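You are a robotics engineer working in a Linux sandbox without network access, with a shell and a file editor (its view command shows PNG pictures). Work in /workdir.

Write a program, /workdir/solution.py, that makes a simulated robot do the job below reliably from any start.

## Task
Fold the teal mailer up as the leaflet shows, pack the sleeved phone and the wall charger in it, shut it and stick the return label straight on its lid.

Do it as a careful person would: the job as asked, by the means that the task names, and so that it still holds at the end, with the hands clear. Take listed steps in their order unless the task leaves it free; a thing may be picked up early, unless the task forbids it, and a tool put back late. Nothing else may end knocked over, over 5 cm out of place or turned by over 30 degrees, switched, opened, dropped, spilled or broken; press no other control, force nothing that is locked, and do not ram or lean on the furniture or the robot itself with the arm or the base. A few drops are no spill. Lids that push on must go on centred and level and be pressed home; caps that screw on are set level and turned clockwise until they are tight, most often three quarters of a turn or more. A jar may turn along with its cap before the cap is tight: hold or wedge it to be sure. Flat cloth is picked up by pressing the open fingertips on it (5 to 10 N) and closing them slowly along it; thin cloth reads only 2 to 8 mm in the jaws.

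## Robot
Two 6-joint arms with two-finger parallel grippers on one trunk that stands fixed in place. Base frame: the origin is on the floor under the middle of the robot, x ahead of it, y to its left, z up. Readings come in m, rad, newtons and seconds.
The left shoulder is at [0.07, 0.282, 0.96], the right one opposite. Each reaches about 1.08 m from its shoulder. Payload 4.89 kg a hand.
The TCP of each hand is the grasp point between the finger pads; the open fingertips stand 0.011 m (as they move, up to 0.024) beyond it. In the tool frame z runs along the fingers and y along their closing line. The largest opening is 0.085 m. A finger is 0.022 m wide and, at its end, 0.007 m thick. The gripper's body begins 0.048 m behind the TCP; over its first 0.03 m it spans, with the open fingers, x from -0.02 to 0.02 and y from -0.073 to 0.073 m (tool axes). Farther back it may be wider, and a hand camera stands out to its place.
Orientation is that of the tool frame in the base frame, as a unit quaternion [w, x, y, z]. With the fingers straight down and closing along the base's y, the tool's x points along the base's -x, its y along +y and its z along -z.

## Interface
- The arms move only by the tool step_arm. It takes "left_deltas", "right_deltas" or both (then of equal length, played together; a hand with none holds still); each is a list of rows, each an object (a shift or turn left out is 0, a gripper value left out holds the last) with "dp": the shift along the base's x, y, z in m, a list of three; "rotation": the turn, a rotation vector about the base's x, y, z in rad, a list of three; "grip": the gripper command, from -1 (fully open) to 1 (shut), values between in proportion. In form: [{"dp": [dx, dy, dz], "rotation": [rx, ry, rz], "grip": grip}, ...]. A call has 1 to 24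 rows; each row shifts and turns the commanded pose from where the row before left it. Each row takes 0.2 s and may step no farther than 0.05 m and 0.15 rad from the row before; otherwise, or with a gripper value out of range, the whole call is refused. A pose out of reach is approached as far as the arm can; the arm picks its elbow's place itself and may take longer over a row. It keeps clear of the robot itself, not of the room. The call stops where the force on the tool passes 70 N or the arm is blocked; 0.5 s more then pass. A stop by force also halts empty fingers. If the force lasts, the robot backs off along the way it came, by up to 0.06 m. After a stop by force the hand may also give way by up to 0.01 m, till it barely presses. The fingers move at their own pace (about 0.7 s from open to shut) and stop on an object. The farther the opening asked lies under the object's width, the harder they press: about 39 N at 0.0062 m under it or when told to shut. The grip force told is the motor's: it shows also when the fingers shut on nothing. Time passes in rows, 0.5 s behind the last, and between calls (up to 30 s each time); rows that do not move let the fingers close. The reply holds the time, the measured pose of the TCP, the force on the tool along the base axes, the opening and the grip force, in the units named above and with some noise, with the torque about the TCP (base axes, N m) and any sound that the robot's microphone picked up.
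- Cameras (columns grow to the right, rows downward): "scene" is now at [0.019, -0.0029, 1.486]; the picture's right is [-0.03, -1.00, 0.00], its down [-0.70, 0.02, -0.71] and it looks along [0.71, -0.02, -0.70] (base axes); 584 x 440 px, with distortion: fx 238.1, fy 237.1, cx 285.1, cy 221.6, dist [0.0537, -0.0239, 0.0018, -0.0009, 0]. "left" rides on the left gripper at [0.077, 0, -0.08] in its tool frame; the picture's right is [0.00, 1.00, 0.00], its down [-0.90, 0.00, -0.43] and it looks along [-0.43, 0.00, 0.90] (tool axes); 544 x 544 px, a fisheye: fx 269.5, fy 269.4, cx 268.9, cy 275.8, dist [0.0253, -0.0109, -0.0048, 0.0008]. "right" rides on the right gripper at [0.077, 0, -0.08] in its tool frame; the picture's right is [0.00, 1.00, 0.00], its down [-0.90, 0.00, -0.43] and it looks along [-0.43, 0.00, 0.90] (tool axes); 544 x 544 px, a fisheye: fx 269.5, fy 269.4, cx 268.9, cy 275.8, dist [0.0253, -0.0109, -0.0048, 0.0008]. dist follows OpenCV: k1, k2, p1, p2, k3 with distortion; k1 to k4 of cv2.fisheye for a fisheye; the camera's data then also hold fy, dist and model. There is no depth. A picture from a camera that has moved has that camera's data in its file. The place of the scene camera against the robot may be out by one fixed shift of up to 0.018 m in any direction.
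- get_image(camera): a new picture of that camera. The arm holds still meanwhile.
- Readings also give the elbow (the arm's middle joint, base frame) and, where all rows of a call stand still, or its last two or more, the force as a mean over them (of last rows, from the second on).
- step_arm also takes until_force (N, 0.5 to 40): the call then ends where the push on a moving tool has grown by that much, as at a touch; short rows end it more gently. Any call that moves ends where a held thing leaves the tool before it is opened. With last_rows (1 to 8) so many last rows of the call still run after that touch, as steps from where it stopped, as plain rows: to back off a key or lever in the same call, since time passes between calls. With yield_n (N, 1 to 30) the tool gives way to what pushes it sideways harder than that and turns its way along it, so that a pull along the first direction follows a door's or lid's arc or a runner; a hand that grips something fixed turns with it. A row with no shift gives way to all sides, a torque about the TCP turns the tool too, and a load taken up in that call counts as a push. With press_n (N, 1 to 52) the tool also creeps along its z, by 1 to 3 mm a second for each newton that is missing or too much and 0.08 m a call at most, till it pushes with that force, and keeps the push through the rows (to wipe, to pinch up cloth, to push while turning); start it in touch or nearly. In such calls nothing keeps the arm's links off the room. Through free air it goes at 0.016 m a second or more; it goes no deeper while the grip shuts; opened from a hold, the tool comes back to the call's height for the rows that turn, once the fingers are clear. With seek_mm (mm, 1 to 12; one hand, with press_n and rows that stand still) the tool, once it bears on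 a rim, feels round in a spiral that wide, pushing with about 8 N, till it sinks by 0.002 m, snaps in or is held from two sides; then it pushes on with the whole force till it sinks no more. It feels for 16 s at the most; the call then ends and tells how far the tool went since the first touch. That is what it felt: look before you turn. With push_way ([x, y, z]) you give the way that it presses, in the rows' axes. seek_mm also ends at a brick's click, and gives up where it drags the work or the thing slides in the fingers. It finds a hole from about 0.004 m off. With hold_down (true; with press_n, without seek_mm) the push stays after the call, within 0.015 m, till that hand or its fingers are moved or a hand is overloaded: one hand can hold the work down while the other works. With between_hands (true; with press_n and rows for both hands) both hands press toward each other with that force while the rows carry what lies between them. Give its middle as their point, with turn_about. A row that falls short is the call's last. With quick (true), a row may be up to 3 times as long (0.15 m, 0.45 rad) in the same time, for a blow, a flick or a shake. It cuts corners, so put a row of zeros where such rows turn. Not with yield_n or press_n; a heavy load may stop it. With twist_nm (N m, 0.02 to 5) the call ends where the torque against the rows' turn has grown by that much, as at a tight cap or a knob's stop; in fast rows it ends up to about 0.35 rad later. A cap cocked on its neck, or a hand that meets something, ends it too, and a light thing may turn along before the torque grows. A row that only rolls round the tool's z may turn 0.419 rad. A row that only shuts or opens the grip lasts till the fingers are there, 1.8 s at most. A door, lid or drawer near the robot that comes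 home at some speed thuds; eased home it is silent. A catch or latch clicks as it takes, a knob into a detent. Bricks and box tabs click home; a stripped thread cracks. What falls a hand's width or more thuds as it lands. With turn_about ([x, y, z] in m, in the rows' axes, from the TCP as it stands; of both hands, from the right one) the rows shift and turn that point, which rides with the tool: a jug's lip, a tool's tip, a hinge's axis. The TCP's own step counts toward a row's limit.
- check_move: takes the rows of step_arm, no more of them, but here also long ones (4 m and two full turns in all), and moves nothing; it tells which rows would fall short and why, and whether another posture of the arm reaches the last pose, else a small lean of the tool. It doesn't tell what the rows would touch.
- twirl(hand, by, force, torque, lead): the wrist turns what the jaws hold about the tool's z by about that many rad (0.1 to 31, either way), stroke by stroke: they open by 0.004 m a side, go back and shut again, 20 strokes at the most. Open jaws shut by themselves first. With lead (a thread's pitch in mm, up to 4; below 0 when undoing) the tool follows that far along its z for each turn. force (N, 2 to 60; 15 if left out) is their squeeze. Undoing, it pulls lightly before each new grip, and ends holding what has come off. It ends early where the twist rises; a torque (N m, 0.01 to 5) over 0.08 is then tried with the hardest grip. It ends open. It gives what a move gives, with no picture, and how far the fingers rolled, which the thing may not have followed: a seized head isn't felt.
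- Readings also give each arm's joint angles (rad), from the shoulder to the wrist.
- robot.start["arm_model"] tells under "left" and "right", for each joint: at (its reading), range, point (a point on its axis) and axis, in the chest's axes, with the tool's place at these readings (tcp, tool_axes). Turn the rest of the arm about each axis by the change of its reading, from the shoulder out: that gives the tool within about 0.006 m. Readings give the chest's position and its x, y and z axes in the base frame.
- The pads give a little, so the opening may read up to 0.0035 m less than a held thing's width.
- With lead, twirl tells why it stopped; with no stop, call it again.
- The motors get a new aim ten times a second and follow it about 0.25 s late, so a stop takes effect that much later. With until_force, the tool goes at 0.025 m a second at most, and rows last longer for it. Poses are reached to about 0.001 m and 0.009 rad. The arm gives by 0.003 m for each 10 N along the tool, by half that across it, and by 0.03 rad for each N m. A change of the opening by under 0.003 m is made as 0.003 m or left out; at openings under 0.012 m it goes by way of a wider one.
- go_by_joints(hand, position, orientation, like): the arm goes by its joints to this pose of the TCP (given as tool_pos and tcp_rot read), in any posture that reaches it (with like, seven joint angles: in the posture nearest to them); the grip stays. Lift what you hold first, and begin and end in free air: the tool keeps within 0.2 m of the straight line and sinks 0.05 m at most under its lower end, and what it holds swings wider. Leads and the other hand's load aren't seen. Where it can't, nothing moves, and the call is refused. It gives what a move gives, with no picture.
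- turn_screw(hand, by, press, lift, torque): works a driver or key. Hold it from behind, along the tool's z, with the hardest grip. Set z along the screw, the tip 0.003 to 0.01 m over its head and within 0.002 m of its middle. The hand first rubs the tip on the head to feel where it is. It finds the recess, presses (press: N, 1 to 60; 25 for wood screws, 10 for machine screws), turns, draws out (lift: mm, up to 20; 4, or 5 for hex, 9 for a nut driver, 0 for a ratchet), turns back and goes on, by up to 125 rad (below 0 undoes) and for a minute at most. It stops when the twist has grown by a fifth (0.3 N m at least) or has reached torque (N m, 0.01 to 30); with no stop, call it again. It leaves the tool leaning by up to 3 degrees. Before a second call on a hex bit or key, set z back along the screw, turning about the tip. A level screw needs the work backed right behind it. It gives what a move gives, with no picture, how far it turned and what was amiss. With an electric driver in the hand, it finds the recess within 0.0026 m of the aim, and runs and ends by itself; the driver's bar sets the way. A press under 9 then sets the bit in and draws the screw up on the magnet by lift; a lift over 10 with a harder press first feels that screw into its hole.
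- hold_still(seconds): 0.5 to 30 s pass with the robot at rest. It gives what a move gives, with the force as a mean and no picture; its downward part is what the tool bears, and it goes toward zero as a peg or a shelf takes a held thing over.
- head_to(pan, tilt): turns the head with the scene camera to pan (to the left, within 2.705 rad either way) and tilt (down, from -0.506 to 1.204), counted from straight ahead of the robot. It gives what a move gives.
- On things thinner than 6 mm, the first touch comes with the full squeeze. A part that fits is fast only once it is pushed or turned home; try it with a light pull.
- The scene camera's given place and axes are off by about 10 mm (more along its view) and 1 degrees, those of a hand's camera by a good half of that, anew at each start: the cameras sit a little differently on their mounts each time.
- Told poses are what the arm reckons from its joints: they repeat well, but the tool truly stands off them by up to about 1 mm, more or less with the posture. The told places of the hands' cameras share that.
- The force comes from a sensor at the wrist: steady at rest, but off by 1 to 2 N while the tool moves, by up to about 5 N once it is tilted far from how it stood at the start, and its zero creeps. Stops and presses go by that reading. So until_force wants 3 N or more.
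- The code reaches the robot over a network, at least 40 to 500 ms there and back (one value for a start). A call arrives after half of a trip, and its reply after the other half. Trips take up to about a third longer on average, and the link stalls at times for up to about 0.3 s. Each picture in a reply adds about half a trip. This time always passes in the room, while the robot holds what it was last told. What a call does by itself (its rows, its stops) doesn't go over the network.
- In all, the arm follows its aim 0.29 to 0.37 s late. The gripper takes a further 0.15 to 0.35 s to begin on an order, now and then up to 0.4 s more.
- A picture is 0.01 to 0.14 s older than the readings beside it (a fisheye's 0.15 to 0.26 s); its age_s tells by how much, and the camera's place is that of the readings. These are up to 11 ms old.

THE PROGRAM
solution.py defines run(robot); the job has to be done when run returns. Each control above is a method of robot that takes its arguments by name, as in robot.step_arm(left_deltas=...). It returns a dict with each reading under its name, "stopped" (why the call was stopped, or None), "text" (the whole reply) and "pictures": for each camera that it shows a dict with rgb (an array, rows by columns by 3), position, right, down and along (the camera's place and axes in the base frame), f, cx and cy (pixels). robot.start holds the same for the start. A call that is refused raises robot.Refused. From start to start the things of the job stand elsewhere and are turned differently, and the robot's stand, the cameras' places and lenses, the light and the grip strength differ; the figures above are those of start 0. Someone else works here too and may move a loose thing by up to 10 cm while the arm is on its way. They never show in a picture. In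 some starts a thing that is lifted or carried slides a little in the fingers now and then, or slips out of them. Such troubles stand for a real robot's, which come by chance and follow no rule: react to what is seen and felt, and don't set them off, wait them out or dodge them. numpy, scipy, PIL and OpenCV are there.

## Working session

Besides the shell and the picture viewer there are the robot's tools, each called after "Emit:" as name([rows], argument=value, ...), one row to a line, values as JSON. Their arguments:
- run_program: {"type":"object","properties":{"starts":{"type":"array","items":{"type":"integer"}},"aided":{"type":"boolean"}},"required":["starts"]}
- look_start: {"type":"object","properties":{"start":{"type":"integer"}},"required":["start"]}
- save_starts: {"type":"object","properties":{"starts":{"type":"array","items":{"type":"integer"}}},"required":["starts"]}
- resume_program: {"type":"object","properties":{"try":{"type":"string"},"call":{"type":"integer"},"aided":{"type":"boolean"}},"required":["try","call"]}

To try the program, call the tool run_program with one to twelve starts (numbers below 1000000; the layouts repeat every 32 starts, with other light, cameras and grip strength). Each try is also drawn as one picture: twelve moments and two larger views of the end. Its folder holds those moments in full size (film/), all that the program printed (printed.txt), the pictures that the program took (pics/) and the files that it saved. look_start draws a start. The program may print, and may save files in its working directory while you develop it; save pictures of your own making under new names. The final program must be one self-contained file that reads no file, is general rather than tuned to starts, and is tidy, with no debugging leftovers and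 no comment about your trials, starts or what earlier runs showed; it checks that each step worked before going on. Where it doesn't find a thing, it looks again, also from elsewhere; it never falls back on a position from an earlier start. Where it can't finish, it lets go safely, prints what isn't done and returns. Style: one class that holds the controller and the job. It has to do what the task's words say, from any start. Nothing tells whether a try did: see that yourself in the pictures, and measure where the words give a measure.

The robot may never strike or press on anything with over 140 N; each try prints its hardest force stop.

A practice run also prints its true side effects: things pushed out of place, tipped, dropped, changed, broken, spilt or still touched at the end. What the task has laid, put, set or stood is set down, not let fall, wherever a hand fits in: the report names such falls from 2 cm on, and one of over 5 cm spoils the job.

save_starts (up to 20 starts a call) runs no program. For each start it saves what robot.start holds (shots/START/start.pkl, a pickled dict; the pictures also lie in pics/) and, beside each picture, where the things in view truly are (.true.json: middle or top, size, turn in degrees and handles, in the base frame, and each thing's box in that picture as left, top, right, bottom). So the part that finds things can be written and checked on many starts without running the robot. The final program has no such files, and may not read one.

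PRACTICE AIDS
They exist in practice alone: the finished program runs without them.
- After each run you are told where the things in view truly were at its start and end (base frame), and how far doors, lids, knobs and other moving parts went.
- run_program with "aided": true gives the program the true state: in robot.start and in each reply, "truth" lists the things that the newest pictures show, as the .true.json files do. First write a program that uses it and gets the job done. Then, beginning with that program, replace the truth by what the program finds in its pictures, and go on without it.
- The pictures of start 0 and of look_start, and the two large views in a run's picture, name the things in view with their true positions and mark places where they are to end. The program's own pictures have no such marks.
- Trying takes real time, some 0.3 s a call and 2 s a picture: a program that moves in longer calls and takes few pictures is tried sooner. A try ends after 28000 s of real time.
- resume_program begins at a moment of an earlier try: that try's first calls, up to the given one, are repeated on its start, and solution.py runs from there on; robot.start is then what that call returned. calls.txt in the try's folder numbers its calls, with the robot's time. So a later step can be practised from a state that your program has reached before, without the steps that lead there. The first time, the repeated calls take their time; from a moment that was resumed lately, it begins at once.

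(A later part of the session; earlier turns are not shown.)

```bash
cd /workdir && cat src/d_align.py src/e_fold.py
```

```text
    # ------------------------------------------------------------------ laying the blank ready

    def obstacles(self):
        return np.vstack([footprint(thing) for thing in self.things.values()])

    def work_pose(self):
        """Square to the table, the front wall over its edge, as near the middle as the things allow."""
        points, elbow_room = self.obstacles(), rectangle(-240, -100, 0, 130)
        for y in np.arange(max(-120.0, self.table_right + 170), self.table_right + 165, -5):
            pose = np.array([self.table_front + 16, y, -90])
            if clearance(pose, points) > 35 and distance_to(elbow_room, (points - pose[:2]) @ flat(-90)).min() > 8:
                break
        return pose

    def drag_route(self, goal):
        """Poses from here to the goal, swerving to the right as far as the things require."""
        start, points, best = self.pose(), self.obstacles(), None
        change = np.array([*(goal - start)[:2], wrap(goal[2] - start[2])])
        t = np.linspace(0, 1, 25)[:, None]
        pivot = np.array([0.0, 50.0])
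        ends = [pose[:2] + flat(pose[2]) @ pivot for pose in (start, goal)]
        for swerve in range(0, 160, 15):
            yaws = start[2] + change[2] * np.clip((t[:, 0] - 0.12 * (swerve > 0)) / (1 - 0.2 * (swerve > 0)), 0, 1)
            pivots = ends[0] + t * (ends[1] - ends[0]) - [0, swerve] * np.minimum(1, np.minimum(5 * t, 5 - 5 * t))
            route = np.array([[*(p - flat(yaw) @ pivot), yaw] for p, yaw in zip(pivots, yaws)])
            room = [clearance(pose, points) for pose in route]
            score = min(0.0, *(np.array(room) - np.minimum(20, room[0] + 60 * t[:, 0] - 1)))
            if pivots[:, 1].min() < self.table_right + 90 and best:
                break
            if best is None or score > best[0] + 0.5:
                best = score, route
        return best[1]

    def drag_spots(self, route):
        """Two spots of the blank that stay over the table and in reach, one for each hand."""
        spots = grid(np.arange(-140, 141, 20), np.arange(-90, 200, 20))
        for corner in rectangle(-14, 14, -14, 14):
            spots = spots[np.min([distance_to(panel[3], spots + corner) for panel in PANELS.values()], axis=0) < 0.1]
        tracks = np.array([spots @ flat(pose[2]).T + pose[:2] for pose in route])
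        usable = ((tracks[..., 0] > self.table_front + 22) & (tracks[..., 1] > self.table_right + 22)).all(0)
        reach = {hand: np.linalg.norm(tracks - [60, -420 * s], axis=-1).max(0) for hand, s in SIDE.items()}
        apart = (tracks[:, :, None, 1] - tracks[:, None, :, 1]).min(0)
        score = np.minimum(apart, 190) - np.maximum(reach['left'] - 900, 0)[:, None] - np.maximum(reach['right'] - 900, 0)
        score = score - 0.1 * np.linalg.norm((spots[:, None] + spots) / 2 - [0, 40], axis=-1)
        score[~usable], score[:, ~usable] = -1e3, -1e3
        left, right = np.unravel_index(score.argmax(), score.shape)
        return {'left': spots[left], 'right': spots[right]}, score.max()

    def drag(self, route):
        """Both hands press on the blank and slide it along as much of the route as one hold allows."""
        for count in range(len(route), 3, -2):
            spots, score = self.drag_spots(route[:count])
            if score > 120:
                break
        route = route[:count]
        down, slide, up = {}, {}, {}
        for hand, s in SIDE.items():
            rot = tool([0.25, s * 0.36, -1], [-1, 0, 0])
            track = [np.array([*(flat(pose[2]) @ spots[hand] + pose[:2]), TABLE + CARD]) for pose in route]
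            rise = 11 * abs(rot[2, 0]) + 7.3 * abs(rot[2, 1])
            down[hand] = [Way(track[0] + 100 * Z, rot, SHUT), Way(track[0] + (rise + 8) * Z),
                          Way(track[0] + (rise - 7) * Z, speed=50)]
            every = max(1, int(12 * len(route) / max(1, np.abs(np.diff(route, axis=0)).sum(0) @ [1, 1, 2])))
            slide[hand] = [Way(point + (rise - 7) * Z, speed=1e4) for point in track[:0:-every][::-1]]
            beyond = track[-1] + 3.0 * unit(track[-1] - track[-2] + 1e-6 * X)       # the arm gives by this much
            slide[hand].append(Way(beyond + (rise - 7) * Z))
            up[hand] = [Way(beyond + (rise + 8) * Z, speed=60), Way(beyond + 110 * Z)]
        self.move({hand: path[:1] for hand, path in down.items()})
        self.move({hand: path[1:] for hand, path in down.items()})
        self.say('pressed %s %s' % (spots, route[-1]))
        self.move(slide)
        self.say('slid')
        self.move(up)
        self.set_pose(route[-1])

    def find_blank(self):
        self.move({hand: [self.blank_view(hand, 0)] for hand in HANDS})
        self.find_mailer()

    def lay_ready(self):
        """Slides the blank to where it is folded."""
        goal = self.work_pose()
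        for _ in range(5):
            self.find_blank()
            error = self.pose() - goal
            if abs(error[0]) < 4 and abs(error[1]) < 12 and abs(wrap(error[2])) < 2:
                return True
            self.drag(self.drag_route(goal))
        return False

    # ------------------------------------------------------------------ folding

    def touching(self, point, normal, rot, **rest):
        """The waypoint at which the shut fingertips touch a face at `point`, from the side `normal`."""
        normal = np.asarray(normal, float)
        stand_off = 11.0 * abs(rot[:, 0] @ normal) + 7.3 * abs(rot[:, 1] @ normal)
        return self.at(np.asarray(point, float) + stand_off * normal, rot, **rest)

    def behind(self, hinge, outward, angle, reach, rot, **rest):
        """The fingertips on the outer face of a panel that is folded up by `angle` about a level crease."""
        outward = np.asarray(outward, float)
        normal = sin(angle) * outward - cos(angle) * Z
        point = np.asarray(hinge, float) + reach * (cos(angle) * outward + sin(angle) * Z) + CARD / 2 * normal
        return self.touching(point, normal, rot, **rest)

    def press_path(self, spot, along, camera, sink=12.0):
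        """The path on which a hand comes down to hold the card against the table."""
        rot = tool(along, camera)
        tip = self.touching([*spot, CARD], Z, rot).tip
        rot = self.axes @ rot
        return [Way(tip + 90 * Z - 40 * rot[:, 2], rot, SHUT), Way(tip + 10 * Z), Way(tip - sink * Z, speed=50)]

    def hold_base(self, hand):
        s = SIDE[hand]
        return self.press_path([s * 20, 5], [-s * 0.3, 0.26, -1], [s, -1, 0], 14)

    def hold_far(self, hand):
        """The hand comes in under the lid and holds the base beyond the reach of the front wall."""
        s = SIDE[hand]
        press = self.press_path([s * 22, 24], [-s * 0.45, 0.17, -1], [s * 0.2, -1, 0], 15)
        return [self.at([s * 150, -30, 100], gap=SHUT)._replace(rot=press[0].rot), self.at([s * 22, -20, 40])] + press[1:]

    def hold_near(self, hand):
        """The hand holds the base with its knuckles in front of the wings."""
        s = SIDE[hand]
        return self.press_path([s * 4, -6], [-s * 0.22, 0.2, -1], -Y, 14)

    def hold_rim(self, hand):
        """The hand presses on the outer edge of a side wall, clear of the lid."""
        s = SIDE[hand]
        rot, tip = tool([-s * 0.3, 0, -1], s * X), np.array([s * 93.0, 5, 60.0])
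        return [self.at(tip + [s * 25, 0, 60], rot, SHUT), self.at(tip + 10 * Z), self.at(tip - 13 * Z, speed=50)]

    def lift_off(self, hand):
        tip, rot = self.aim[hand][:2]
        return [Way(tip + 18 * Z, speed=80), Way(tip + 100 * Z - 40 * rot[:, 2])]

    def stand_clear(self, expected=()):
        """Both hands go aside and look at the mailer."""
        self.move({hand: self.lift_off(hand) * (hand == self.holder) + [self.aside(hand)] for hand in HANDS})
        self.holder = None
        return self.find_mailer(expected or {crease: self.angles[crease] for crease in ('lid',) if crease in self.angles})

    def step_back(self, expected):
        """The hand that has folded something goes aside and looks at what has become of it."""
        hand = OTHER[self.holder]
        self.go(hand, [self.aside(hand)])
        self.find_mailer(expected)

    def hold(self, hand, approach=None):
        """This hand takes over holding the mailer down."""
        if self.holder != hand:
            self.stand_clear()
            self.go(hand, (approach or self.hold_base)(hand))
            self.holder = hand

    def slide_to(self, x, y):
        """The holding hand slides the mailer over the table."""
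        tip, shift = self.measured(self.holder).tip - 7 * Z, [x, y, TABLE] - self.origin
        self.go(self.holder, [Way(tip), Way(tip + shift + 2 * unit(shift))], 60)
        self.origin = self.origin + shift
        self.stand_clear()

    def edge(self, x):
        """Where the table's front edge runs under the mailer, at this x."""
        return (self.table_front - self.origin[0] - x * self.axes[0, 0]) / self.axes[0, 1]

    def fold_back_wall(self):
        """The left hand tips the blank over the table's edge, so that the right one gets under the lid."""
        if self.holder or self.angles:
            self.stand_clear({'back': 50.0})
        if self.angles.get('back', 0.0) < 20 and not self.lay_ready():
            return False
        steep, low = (tool([0, cos(pitch), -sin(pitch)], -Y) for pitch in (55, 32))
        edge = self.edge(0)

        def tipping(angle):
            return self.touching([-20, edge - 75 * cos(angle), CARD - 75 * sin(angle)], Z, steep)

        def under_lid(angle, x=104.0, roll=-90.0, reach=112.0):
            t = min(angle, 90) / 90
            rot = tool([-cos(20 + 12 * t), 0.25 * (1 - t), -sin(20 + 12 * t)], [0, sin(roll * t), cos(roll * t)])
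            return self.behind([x, 52.5, 1.5], Y, angle, reach, rot)

        self.move({'left': [tipping(-40)._replace(gap=SHUT), tipping(-8)],
                   'right': [self.at([190, 150, 130], None, SHUT)._replace(rot=under_lid(16).rot), under_lid(16, 165)]})
        self.go('left', [tipping(19)], 50)
        self.say('tipped')
        self.go('right', [under_lid(16)], 150)
        self.say('under')
        hold = self.touching([25, edge + 19, CARD], Z, low)
        self.go('left', [tipping(-12)._replace(speed=60), Way(hold.tip + 30 * Z, hold.rot), Way(hold.tip - 16 * Z, speed=50)])
        self.say('held')
        self.go('right', [under_lid(a) for a in [*span(16, 136, 12), *span(136, 55, 27)]], 130)
        self.say('raised')

        def on_wall(angle, x=-20.0, reach=48.0):
            rot = tool([-cos(62), 0, -sin(62)], [-0.5, 0.85, 0.2])
            return self.behind([x, 52.5, 1.5], Y, angle, reach - max(angle - 135, 0) / 6, rot)

        onto = [under_lid(a, 92, 70, 175 - 0.65 * a) for a in span(30, 124, 19)]
        onto += [on_wall(124, 75, 94), on_wall(126, 20, 80), on_wall(126)]
        self.move({'left': [Way(hold.tip + 25 * Z, speed=80), self.at([-90, -40, 70])]
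                   + self.press_path([-182, 20], [0.33, 0.1, -1], -Y, 16),
                   'right': [under_lid(45, 165), under_lid(45, 165, 70, 143)]})
        self.holder, self.angles['back'] = 'left', 50.0
        self.say('held')
        self.go('right', onto, 130)
        self.say('on wall')
        self.go('right', [on_wall(a) for a in span(126, 166, 10)] + [self.at([-20, 16, 5]), Way(wait=2.0)], 50)
        self.say('over')
        self.go('right', [on_wall(a) for a in span(166, 126, 20)] + onto[:0:-1] + [under_lid(68, 170, 70, 130)], 150)
        self.angles.update({'left back ear': -20.0, 'right back ear': -20.0})
        self.step_back({'back': 83.0})
        return self.angles['back'] > 62

    def fold_front_wall(self):
        """A finger of the left hand gets under the overhanging front wall and bends it over."""
        def under_wall(angle):
            pitch = np.interp(angle, [0, 60, 130, 170], [48, 41, 41, 56])
            x, reach = np.interp(angle, [60, 130], [-35, -20]), 46 - max(angle - 135, 0) / 6
            return self.behind([x, -52.5, 1.5], -Y, angle, reach, tool([0.15 * min(angle, 60) / 60, cos(pitch), -sin(pitch)], -Y))

        self.hold('right', self.hold_far)
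        self.go('left', [self.at([-35, -126, 50], tool([0, cos(55), -sin(55)], -Y), SHUT), self.at([-35, -126, -26])])
        self.say('held')
        self.go('left', [self.at([-35, -97, -26])] + [under_wall(a) for a in span(0, 166, 12)]
                + [self.at([-20, -13, 6]), Way(wait=2.0)], 70)
        self.say('over')
        self.go('left', [under_wall(a) for a in span(166, 80, 25)] + [self.at([-60, -110, 70])], 150)
        self.angles.update({'left front ear': -38.0, 'right front ear': -38.0})
        self.step_back({'front': 88.0})
        return self.angles['front'] > 62

    def fold_ears(self, hand):
        """One finger sweeps the back ear and then the front ear round, past square."""
        self.hold(OTHER[hand])
        s = SIDE[hand]
        finger = tool([-s * cos(35), 0, -sin(35)], -Y)
        path = [self.at([s * 200, -60, 110], finger, SHUT)]
        for end in (1, -1):
            def behind_ear(angle, height=18.0):
                reach, behind = 34.0, 1.5 + 11 * abs(cos(angle)) + 4 * abs(sin(angle))
                return self.at([s * (84.7 + reach * cos(angle) + behind * sin(angle)),
                                end * (53.5 - reach * sin(angle) + behind * cos(angle)), height])
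            path += [self.at([s * 160, end * 112, 40]), self.at([s * 104, end * 112, 18])]
            path += [behind_ear(a)._replace(speed=70) for a in span(-42, 164, 21)] + [Way(wait=2.0)]
            self.go(hand, path)
            self.say('over')
            path = [behind_ear(a)._replace(speed=120) for a in span(164, 80, 30)] + [self.at([s * 150, end * 20, 50])]
        self.go(hand, path)
        ears = hand + ' front ear', hand + ' back ear'
        self.step_back({'front': 82.0, 'back': 77.0, ears[0]: 90.0, ears[1]: 86.0})
        return all(self.angles[ear] > 58 for ear in ears)

    def raise_side_wall(self, hand):
        """A finger gets under the overhanging end of a side wall, raises it and bends it over the ears."""
        s = SIDE[hand]
        self.hold(OTHER[hand])
        if not -24 < self.edge(s * 195) < 10:
            self.slide_to(self.origin[0] + self.edge(s * 195) + 14, self.origin[1])
            self.hold(OTHER[hand])

        def finger(pitch, swing):
            return tool([-s * cos(pitch) * cos(swing), cos(pitch) * sin(swing), -sin(pitch)], [-s * 0.3, -1, 0.6 * cos(pitch)])

        y = min(self.edge(s * 195) - 20, -32)

        def under_wall(angle):
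            rot = finger(np.interp(angle, [0, 90], [30, 42]), np.interp(angle, [0, 90], [35, 20]))
            return self.behind([s * 88, np.interp(angle, [12, 40], [y, -8]), 1.5], s * X, angle, 102, rot)

        def over_ears(angle):
            rot = finger(np.interp(angle, [90, 225], [42, 68]), 20)
            return self.behind([s * 86, -8, 60], s * X, angle, 42, rot)

        start = under_wall(0)
        self.go(hand, [self.at([s * 235, y - 12, 70], None, SHUT)._replace(rot=start.rot), self.at([s * 235, y - 12, -24])])
        self.say('ready')
        self.go(hand, [self.at([s * 192, y, -24])] + [under_wall(a) for a in span(0, 90, 10)], 90)
        self.say('up')
        self.go(hand, [over_ears(a) for a in span(90, 204, 15)] + [Way(wait=2.5)], 70)
        self.say('over')
        self.go(hand, [over_ears(a) for a in span(204, 150, 27)] + [self.at([s * 110, -8, 135]), self.at([s * 190, -20, 130])], 150)
        self.clicks = 0
        self.step_back({hand + ' outer': 50.0, hand + ' top': 60.0, hand + ' inner': 15.0})
        return self.angles[hand + ' outer'] > 28

    def stand_walls_up(self):
        """The right hand sets the front and back wall upright: leaning, their ears stand too high."""
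        self.hold('left')
        side, front = tool([-cos(32), 0, -sin(32)], -Y), tool([-0.5, 0.42, -0.75], -Y)
        self.go('right', [self.at([200, 110, 130], side, SHUT), self.behind([175, 52.5, 1.5], Y, 62, 125, side)]
                + [self.behind([106, 52.5, 1.5], Y, a, 125, side) for a in (62, 76, 92)], 150)
        self.say('back up')
        self.go('right', [self.behind([106, 52.5, 1.5], Y, 80, 125, side), self.at([200, 85, 130]), self.at([190, -110, 110]),
                          self.behind([30, -52.5, 1.5], -Y, 55, 50, front)]
                + [self.behind([30, -52.5, 1.5], -Y, a, 50, front, speed=60) for a in (75, 93)])
        self.say('front up')
        self.go('right', [self.at([40, -100, 60]), self.at([190, -90, 120])])
        self.step_back({'front': 89.0, 'back': 84.0})
        return self.angles['front'] > 81 and self.angles['back'] > 76

    def lock_side_wall(self, hand):
        """One finger holds the outer wall up from outside; the other turns the inner wall down to it."""
        s = SIDE[hand]

        def jaws(outside, inside):
            across = np.subtract(outside, inside)
            gap = np.linalg.norm(across)
            along = np.array([s * across[1], 0, -across[0]]) / gap
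            x, z = np.add(outside, inside) / 2
            return self.at([s * x, -3, z], tool(along * cos(15) + Y * sin(15), -Y), gap)

        def rolling(angle):
            # Pushed near its foot, and slightly upward, the inner wall rides over the floor to the slots.
            reach = np.interp(angle, [190, 240, 270], [37, 51, 40])
            inside = np.array([82 + reach * cos(angle) - 1.5 * sin(angle), 61 + reach * sin(angle) + 1.5 * cos(angle)])
            return jaws([90.0, min(43, inside[1])], inside)

        def nearing(x, z):
            return jaws([x + 35, z - 52], [x, z])

        self.hold(OTHER[hand])
        self.go(hand, [nearing(175, 100), nearing(145, 87), nearing(85, 90)._replace(speed=90), rolling(128)._replace(speed=70)])
        self.say('raised')
        self.go(hand, [rolling(a) for a in span(128, 240, 10)], 45)
        self.say('half')
        self.go(hand, [rolling(a) for a in span(240, 264, 6)] + [rolling(270)._replace(gap=8, wait=0.6)], 25)
        self.say('shut')
        self.go(hand, [self.at([s * 85, -3, 6])], 25)
        self.say('clicked')
        self.grip(hand, 18)
        self.go(hand, [self.at([s * 85, -15, 75], speed=100), Way(gap=SHUT, wait=0.6), self.at([s * 83, -3, 69]),
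                       self.at([s * 83, -3, 50], speed=30), Way(wait=0.2)])
        self.say('pressed')
        self.go(hand, [self.at([s * 85, -10, 100])])
        self.angles.update({'front': 90.0, 'back': 89.0, hand + ' front ear': 90.0, hand + ' back ear': 90.0,
                            hand + ' top': 92.0, hand + ' inner': 87.0})
        self.step_back({hand + ' outer': 90.0})
        return self.clicks > 0 and self.angles[hand + ' outer'] > 78

    def on_lid(self, lid, x, length):
        """The point of the lid's middle plane this far from its hinge, with the lid `lid` above level."""
        return np.array([x, 53.5 - length * cos(lid), 60.0 + length * sin(lid)])

    def fold_flap(self):
        """The right hand takes the flap loosely by its end, and folds it while it bends the lid back."""
        def fork(lid, flap, reach=27.0, gap=6.0):
            outward = np.array([0, -cos(lid - flap), sin(lid - flap)])
            return self.at(self.on_lid(lid, 38, 101) + reach * outward, tool(-outward, X), gap)

        self.hold('left')
        lid, found = self.lid_angle(), self.angles.get('flap', 0.0)
        flap = max(found, lid - 100)
        start = fork(lid, found, gap=70)._replace(rot=fork(lid, flap).rot)
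        self.go('right', [start._replace(tip=start.tip - 70 * start.rot[:, 2]), start._replace(speed=120)])
        self.grip('right', 6)
        self.say('forked')
        self.go('right', [fork(lid + t * (158 - lid), flap + t * (118 - flap)) for t in span(0, 1, 0.1)] + [Way(wait=0.6)], 120)
        self.say('flap over')
        self.go('right', [fork(158 - t * 32, 118 - t * 58) for t in span(0, 1, 0.25)]
                + [fork(126, 60, gap=24)._replace(wait=0.4), fork(126, 60, 80, 24)], 120)
        self.step_back({'lid': -26.0, 'flap': 42.0})
        return self.angles['flap'] > 20

    def fold_wing(self, hand):
        """One finger sweeps a wing round till it lies on the lid, and bends the lid back with it."""
        self.hold(OTHER[hand], self.hold_near)
        s, rest = SIDE[hand], self.lid_angle()
        bend, free = max(142.0, rest + 12), 113.0

        def behind_wing(angle, lid):
            swing, reach = np.interp(angle, [0, 70, 170], [-13, 0, 80]), np.interp(angle, [0, 60, 180], [42, 40, 36])
            lean = np.interp(angle, [20, 130], [min(lid, 97), min(lid, 112)])
            up, ahead = np.array([0, -cos(lean), sin(lean)]), np.array([0, -sin(lean), -cos(lean)])
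            rot = tool(-s * cos(swing) * X - sin(swing) * ahead - 0.7 * up, -up)
            ahead = np.array([0, -sin(lid), -cos(lid)])
            point = self.on_lid(lid, s * 77, 54) + reach * (s * cos(angle) * X + sin(angle) * ahead)
            point = point + CARD / 2 * (s * sin(angle) * X - cos(angle) * ahead)
            return self.at(point + 11 * rot[:, 0] - 6.5 * (cos(swing) * ahead - s * sin(swing) * X), rot, SHUT)

        first = behind_wing(-28, rest)
        self.go(hand, [Way(first.tip + self.axes @ [s * 75, -50, 70], first.rot, SHUT), Way(first.tip + self.axes @ [s * 45, 5, 15]), first])
        self.say('behind')
        self.go(hand, [behind_wing(a, rest) for a in span(-28, 175, 15)]
                + [behind_wing(175, lid) for lid in span(rest, bend, 15)] + [Way(wait=1.4)], 70)
        self.say('wing over')
        self.go(hand, [behind_wing(175, (bend + 2 * free) / 3)] + [behind_wing(a, free) for a in span(175, 75, 25)]
                + [Way(behind_wing(75, free).tip + self.axes @ [s * 50, -25, 30])], 130)
        self.stand_clear({'lid': -28.0, hand + ' wing': 95.0})
        return self.angles[hand + ' wing'] > 82

    def draw_in(self):
        """The right hand slides the mailer wholly onto the table, and well into the reach of the left one."""
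        x, points = self.table_front + 68, self.obstacles()
        y = np.clip(420 - np.sqrt(880.0 ** 2 - (x - 60) ** 2), self.origin[1], self.origin[1] + 90)
        while y > self.origin[1] and distance_to(rectangle(x - 55, x + 110, y - 90, y + 90), points).min() < 50:
            y -= 5
        self.hold('right', self.hold_near)
        self.slide_to(x, y)
        return self.origin[0] > self.table_front + 52
```

```bash
cd /workdir && cat src/g_label.py src/z_dev.py; cat dev/build.py v/body.py dev/sh.sh
```

```text
    # ------------------------------------------------------------------ the label

    def take_label(self):
        """The left hand pinches the end of the label that overhangs its block, and peels it off."""
        def pinch(y, z, pitch=31, **rest):
            ahead = turn(Z, self.things['label'].yaw)[:, 1]
            rot = tool(cos(pitch) * ahead - sin(pitch) * Z, np.cross(Z, ahead))
            return Way(self.things['label'].top + y * ahead + z * Z, rot, **rest)

        self.refind('label')
        for _ in range(4):
            label = self.things['label']
            self.go('left', [pinch(-85, 62, 36, gap=32)])
            if not self.spot('label', self.look('left'), label.top):
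                self.refind('label')
            elif same_place(label, self.things['label']):
                break
        self.things['label'] = self.things['label']._replace(top=(label.top + self.things['label'].top) / 2)
        self.go('left', [pinch(-85, 62, 36, gap=32), pinch(-62, 6), pinch(-30, 2, speed=60)])
        self.say('at label')
        self.go('left', [pinch(-30, 6, gap=16, speed=20)])
        self.grip('left', 0)
        self.say('pinched')
        self.go('left', [pinch(-25, 22), pinch(-21, 37), pinch(-21, 70)], 30)
        self.say('peeled')

    def lay_label(self):
        """The left hand lays the label on the lid, and lets go of it once the right one has pinned its far end."""
        shift = np.zeros(3)

        def pinch(y, z, pitch=30, **rest):
            about = turn(Z, -shift[2])
            return self.at(LABEL + about @ [-shift[0], y - shift[1], z], about @ tool([0, cos(pitch), -sin(pitch)], -X), **rest)

        self.take_label()
        self.move({'left': [pinch(-22, 70, speed=150)],
                   'right': [self.at(*viewing(LABEL + 50 * Z, [-0.6, -0.1, -0.8], X, 240)[:3])]})
        axes = self.axes
        views = self.find_mailer(cameras=['right'])
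        seen, found = fit_held_label(views, self.measured('left').tip, axes)
        self.saw('held label', found, views, seen)
        if found < 0.3:
            return False
        shift = (seen - np.clip(seen, -1.5, 1.5)) * (found > 0.5)
        self.go('left', [pinch(-22, 45, speed=80), pinch(-27, 25), pinch(-30, 9, 28)], 30)
        self.say('laid')
        self.go('right', [self.at(LABEL + [30, 35, 90], tool([-0.25, -0.1, -1], X)), self.at(LABEL + [0, 28, 12])])
        self.go('right', [self.at(LABEL + [0, 28, -3]), Way(wait=0.4)], 30)
        self.say('pinned')
        self.go('left', [pinch(-27, 15, 28, gap=14)._replace(wait=0.8)], 15)
        self.go('left', [pinch(-42, 14, 28), pinch(-58, 13, 28), pinch(-90, 50, speed=100)], 25)
        self.say('out')
        self.move({'left': [self.aside('left')], 'right': [self.at(LABEL + [0, 28, 25], speed=60)]})
        return True

    def press_label(self):
        """The right hand presses the label on all over, and both hands look whether it sits straight."""
        def dab(y, z, **rest):
            return self.at(LABEL + [0, y, z], tool(-Z, -Y), 30.0, **rest)

        self.go('right', [dab(28, 25)])
        for y in (28, 0, -28):
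            self.go('right', [dab(y, 15), dab(y, 4), dab(y, -6 + y / 20, speed=25), Way(wait=0.8)], 80)
            self.say('dab')
            self.go('right', [dab(y, 15)], 80)
        self.go('right', [dab(-28, 80)])
        views = self.stand_clear()
        x, y, z = self.world(LABEL)
        look = LOOKS['label'][0]
        pose, found = search_thing(views, look, (x - 30, x + 31, y - 30, y + 31), floor=z + 2 - look.size[2])
        self.saw('label', found, views, pose)
        return found > 0.5 and abs(sin(pose[2] - self.pose()[2])) < sin(10) and self.lid_angle() < 7

    # ------------------------------------------------------------------ the job

    def persist(self, what, step, *args):
        """Repeats a step till it tells that it has worked, four times at the most."""
        for _ in range(4):
            self.say('--- ' + what)
            try:
                if step(*args):
                    return True
            except (Failed, self.robot.Refused) as trouble:
                print(f'While trying to {what}: {trouble}')
                self.retreat()
        return False

    def steps(self):
        return [('find the blank', self.survey),
                ('find the phone, the label and the charger', lambda: not self.find_things(*LOOKS)),
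                ('fold the back wall up', self.fold_back_wall),
                ('fold the front wall up', self.fold_front_wall),
                ('fold the left ears in', self.fold_ears, 'left'),
                ('fold the right ears in', self.fold_ears, 'right'),
                ('raise the right wall', self.raise_side_wall, 'right'),
                ('stand the walls upright', self.stand_walls_up),
                ('lock the right wall', self.lock_side_wall, 'right'),
                ('raise the left wall', self.raise_side_wall, 'left'),
                ('lock the left wall', self.lock_side_wall, 'left'),
                ('fold the tuck flap', self.fold_flap),
                ('fold the right wing', self.fold_wing, 'right'),
                ('fold the left wing', self.fold_wing, 'left'),
                ('draw the mailer onto the table', self.draw_in),
                ('pack the phone', self.pack, 'phone'),
                ('pack the charger', self.pack, 'charger'),
                ('lower the lid', self.lower_lid),
                ('shut the lid', self.shut_lid),
                ('lay the label on the lid', self.lay_label),
                ('press the label on straight', self.press_label)]

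    def run(self):
        steps = self.steps()
        while steps and self.persist(*steps[0]):
            del steps[0]
        if steps:
            self.retreat()
            print('Not done:', '; '.join(step[0] for step in steps))
        else:
            print('The mailer is folded, packed, shut and labelled.')


SHORT={'front wall':'F','back wall':'B','lid':'Lid','tuck flap':'Tuck'}
for s_,S_ in (('left','l'),('right','r')):
    for a_,b_ in (('front ear','FE'),('back ear','BE'),('outer wall','O'),('wall top','T'),('inner wall','I'),('lid wing','W')): SHORT[s_+' '+a_]=S_+b_
np.set_printoptions(precision=1,suppress=True,linewidth=200)
class Spy:
    def __init__(s,r): s.r=r; s.T={}; s.start=r.start; s.Refused=r.Refused; s.note(r.start); s.n=0
    def note(s,r):
        t=r.get('truth') or []
        s.T.update({x['name']:x for x in (t['things'] if isinstance(t,dict) else t)})
    def __getattr__(s,n):
        f=getattr(s.r,n)
        def g(**kw):
            r=f(**kw); s.note(r); s.n+=1
            if n!='get_image':
                extra=[l for l in r['text'].split('\n') if l and not l.startswith(('stops so','left_','right_','clock','chest','head pan','left joints','right joints'))]
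                if extra: print('   >>',' | '.join(e[:170] for e in extra))
            return r
        return g
class Dev(MailerJob):
    def __init__(s,robot):
        s.raw=robot; spy=Spy(robot); s.shown={}
        if 'left_tool_pos' not in spy.start: spy.start=spy.hold_still(seconds=0.5)
        super().__init__(spy); s.T=spy.T; s.frames=[]
        for h in HANDS:
            if s.aim[h].gap<2: s.aim[h]=s.aim[h]._replace(gap=SHUT)
    def true_things(s):
        T=s.T; g=lambda n,size:Thing(np.array([*T[n]['centre'][:2],0])*1000+Z*(TABLE+size[2]),T[n]['yaw'],np.array(size,float))
        s.things={k:g(n,z) for k,n,z in (('phone','sleeved phone',(126,59,17)),('charger','wall charger',(83,36,22)),('label','return label',(60,101,52.5))) if n in T}
        c=s.things['charger']; s.things['charger']=c._replace(top=c.top-9*turn(Z,c.yaw)[:,0])
        pad=T.get('orange silicone pad',{'centre':[.707,.423]})['centre']; s.table_front=pad[0]*1000-77; s.table_right=pad[1]*1000-800
    def tpose(s,n='teal mailer'):
        t=s.T[n]; return np.array([t['centre'][0]*1000,t['centre'][1]*1000,t['yaw']])
    def true_frame(s): s.set_pose(s.tpose())
    def true_angles(s):
        N={'front':'front wall','back':'back wall','lid':'lid','flap':'tuck flap'}
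        for h in HANDS:
            for a,b in(('front ear','front ear'),('back ear','back ear'),('outer','outer wall'),('top','wall top'),('inner','inner wall'),('wing','lid wing')): N[h+' '+a]=h+' '+b
        return {k:float(s.T['teal mailer '+v]['now']) for k,v in N.items() if 'teal mailer '+v in s.T}
    def saw(s,tag,found,views,pose=None,angles={}):
        o='      saw %s q%.2f [%s]'%(tag,found,''.join(v.camera[0] for v in views))
        if 'teal mailer' in s.T:
            tp=s.tpose(); ta=s.true_angles()
            if tag in('survey','mailer'):
                p=s.pose() if pose is None else pose; o+=' err %s %.1f '%((p-tp)[:2]@flat(tp[2]),wrap(p[2]-tp[2]))+' '.join('%s %.0f(%.0f)'%(k,v,ta.get(k,0)) for k,v in angles.items())
            if tag=='survey' and 'orange silicone pad' in s.T: pad=s.T['orange silicone pad']['centre']; o+=' front %.1f right %.1f'%(s.table_front-pad[0]*1000+77,s.table_right-pad[1]*1000+800)
            TN={'phone':('sleeved phone',-11),'charger':('wall charger',-9),'label':('return label',0)}
            if tag in TN and TN[tag][0] in s.T:
                t=s.tpose(TN[tag][0]); t[:2]+=flat(t[2])@[TN[tag][1],0]; o+=' err %s %.1f'%((pose-t)[:2]@flat(t[2]),(pose[2]-t[2]+90)%180-90)
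            if tag=='held label': o+=' %s'%pose
        else: o+=' %s %s'%(pose,' '.join('%s %.0f'%kv for kv in angles.items()))
        if views is not getattr(s,'lastviews',None) and not hasattr(type(s.raw),'report'):
            import pickle,copy
            s.lastviews=views; s.shots=getattr(s,'shots',0)+1; o+=' shot%d'%s.shots
            P=[dict({k:v for k,v in w.picture.items() if k!='rgb'},camera=w.camera,png=cv2.imencode('.png',w.picture['rgb'])[1]) for w in views]
            pickle.dump(dict(tag=tag,views=P,truth=copy.deepcopy(s.T),state=s.state(),now={k:v for k,v in s.now.items() if k not in('pictures','truth')}),open('shot%02d.pkl'%s.shots,'wb'))
        print(o)
    def state(s):
        pl=lambda x:tuple(x)
        return dict(mounts=dict(s.mounts),pose=s.pose(),angles=dict(s.angles),front=s.table_front,right=s.table_right,things={k:pl(t) for k,t in s.things.items()},holder=s.holder,aim={h:pl(w) for h,w in s.aim.items()},n=s.robot.n,let_go=set(s.let_go))
    def restore(s,d):
        s.mounts=d['mounts']; s.set_pose(d['pose']); s.angles=d['angles']; s.table_front=d['front']; s.table_right=d['right']; s.holder=d['holder']; s.let_go=d['let_go']
        s.things={k:Thing(*t) for k,t in d['things'].items()}; s.aim={h:Way(*w) for h,w in d['aim'].items()}
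    def persist(s,what,*a):
        import pickle
        s.states=getattr(s,'states',{}); s.states[what]=s.state()
        if hasattr(type(s.raw),'report'): s.raw.save('/workdir/v/p_%s.pkl'%what.replace(' ','_')); pickle.dump(s.states,open('/workdir/v/states.pkl','wb'))
        else: pickle.dump(s.states,open('states.pkl','wb'))
        return super().persist(what,*a)
    def run_from(s,first,last=None):
        steps=s.steps(); names=[x[0] for x in steps]; s.steps=lambda:steps[names.index(first):names.index(last)+1 if last else None]; s.run()
    def say(s,t=''):
        s.last=t
        a={SHORT[n[12:]]:round(float(x['now'])) for n,x in s.T.items() if n[12:] in SHORT}
        ch=' '.join(f'{k}={v}' for k,v in a.items() if abs(v-s.shown.get(k,0))>=1); s.shown.update(a)
        b=s.T.get('teal mailer'); bx=''
        if b:
            d=s.local(np.array(b['centre'])*1000); dy=wrap(b['yaw']-np.degrees(np.arctan2(s.axes[1,0],s.axes[0,0])))
            bx='box(%.0f %.0f y%.0f t%.0f)'%(d[0],d[1],dy,b['tilt'])
        for n in('sleeved phone','wall charger','return label'):
            x=s.T.get(n)
            if x:
                d=s.local(np.array(x['centre'])*1000); v=(*d,wrap(x['yaw']-s.pose()[2]),x.get('tilt',0))
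                if n in s.shown and np.abs(np.array(x['centre'])*1000-s.shown[n]).max()>1.5: bx+=' %s(%.0f %.0f %.0f y%.0f t%.0f)'%(n.split()[1][:5],*v); del s.shown[n]
                s.shown.setdefault(n,np.array(x['centre'])*1000)
        hs=' '.join('%s(%.0f %.0f %.0f)F(%.0f %.0f %.0f)w%.0f'%(h[0],*s.local(s.measured(h).tip),*(s.force(h)@s.axes),s.gap(h)) for h in HANDS)
        rep=''
        if hasattr(type(s.raw),'report'): rep='\n        '+s.raw.report(); s.frames.append((t,s.raw.d.qpos.copy()))
        print('%5.1f #%d %s: %s %s %s'%(s.now['clock'],s.robot.n,t,ch,bx,hs)+rep)
"""build.py: solution.py = src/* + the run() body read from stdin (dev runs)"""
import sys,glob
body=sys.stdin.read()
code=''.join(open(f).read() for f in sorted(glob.glob('/workdir/src/*.py')))
open('/workdir/solution.py','w').write(code+'\n\n'+body)
compile(code+'\n\n'+body,'s','exec')
def run(robot):
    import sys,traceback
    out=sys.stdout; sys.stdout=open('log.txt','w',buffering=1)
    try: Dev(robot).run()
    except Exception: traceback.print_exc(file=sys.stdout); out.write('exception\n')
    sys.stdout=out; print(open('log.txt').read().split('\n')[-2][:200])
grep -E "saw|---|While|Not done|Error|File|line |grip |The mailer" $1 | sed -E 's/ l\(.*//' | cut -c1-170
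```

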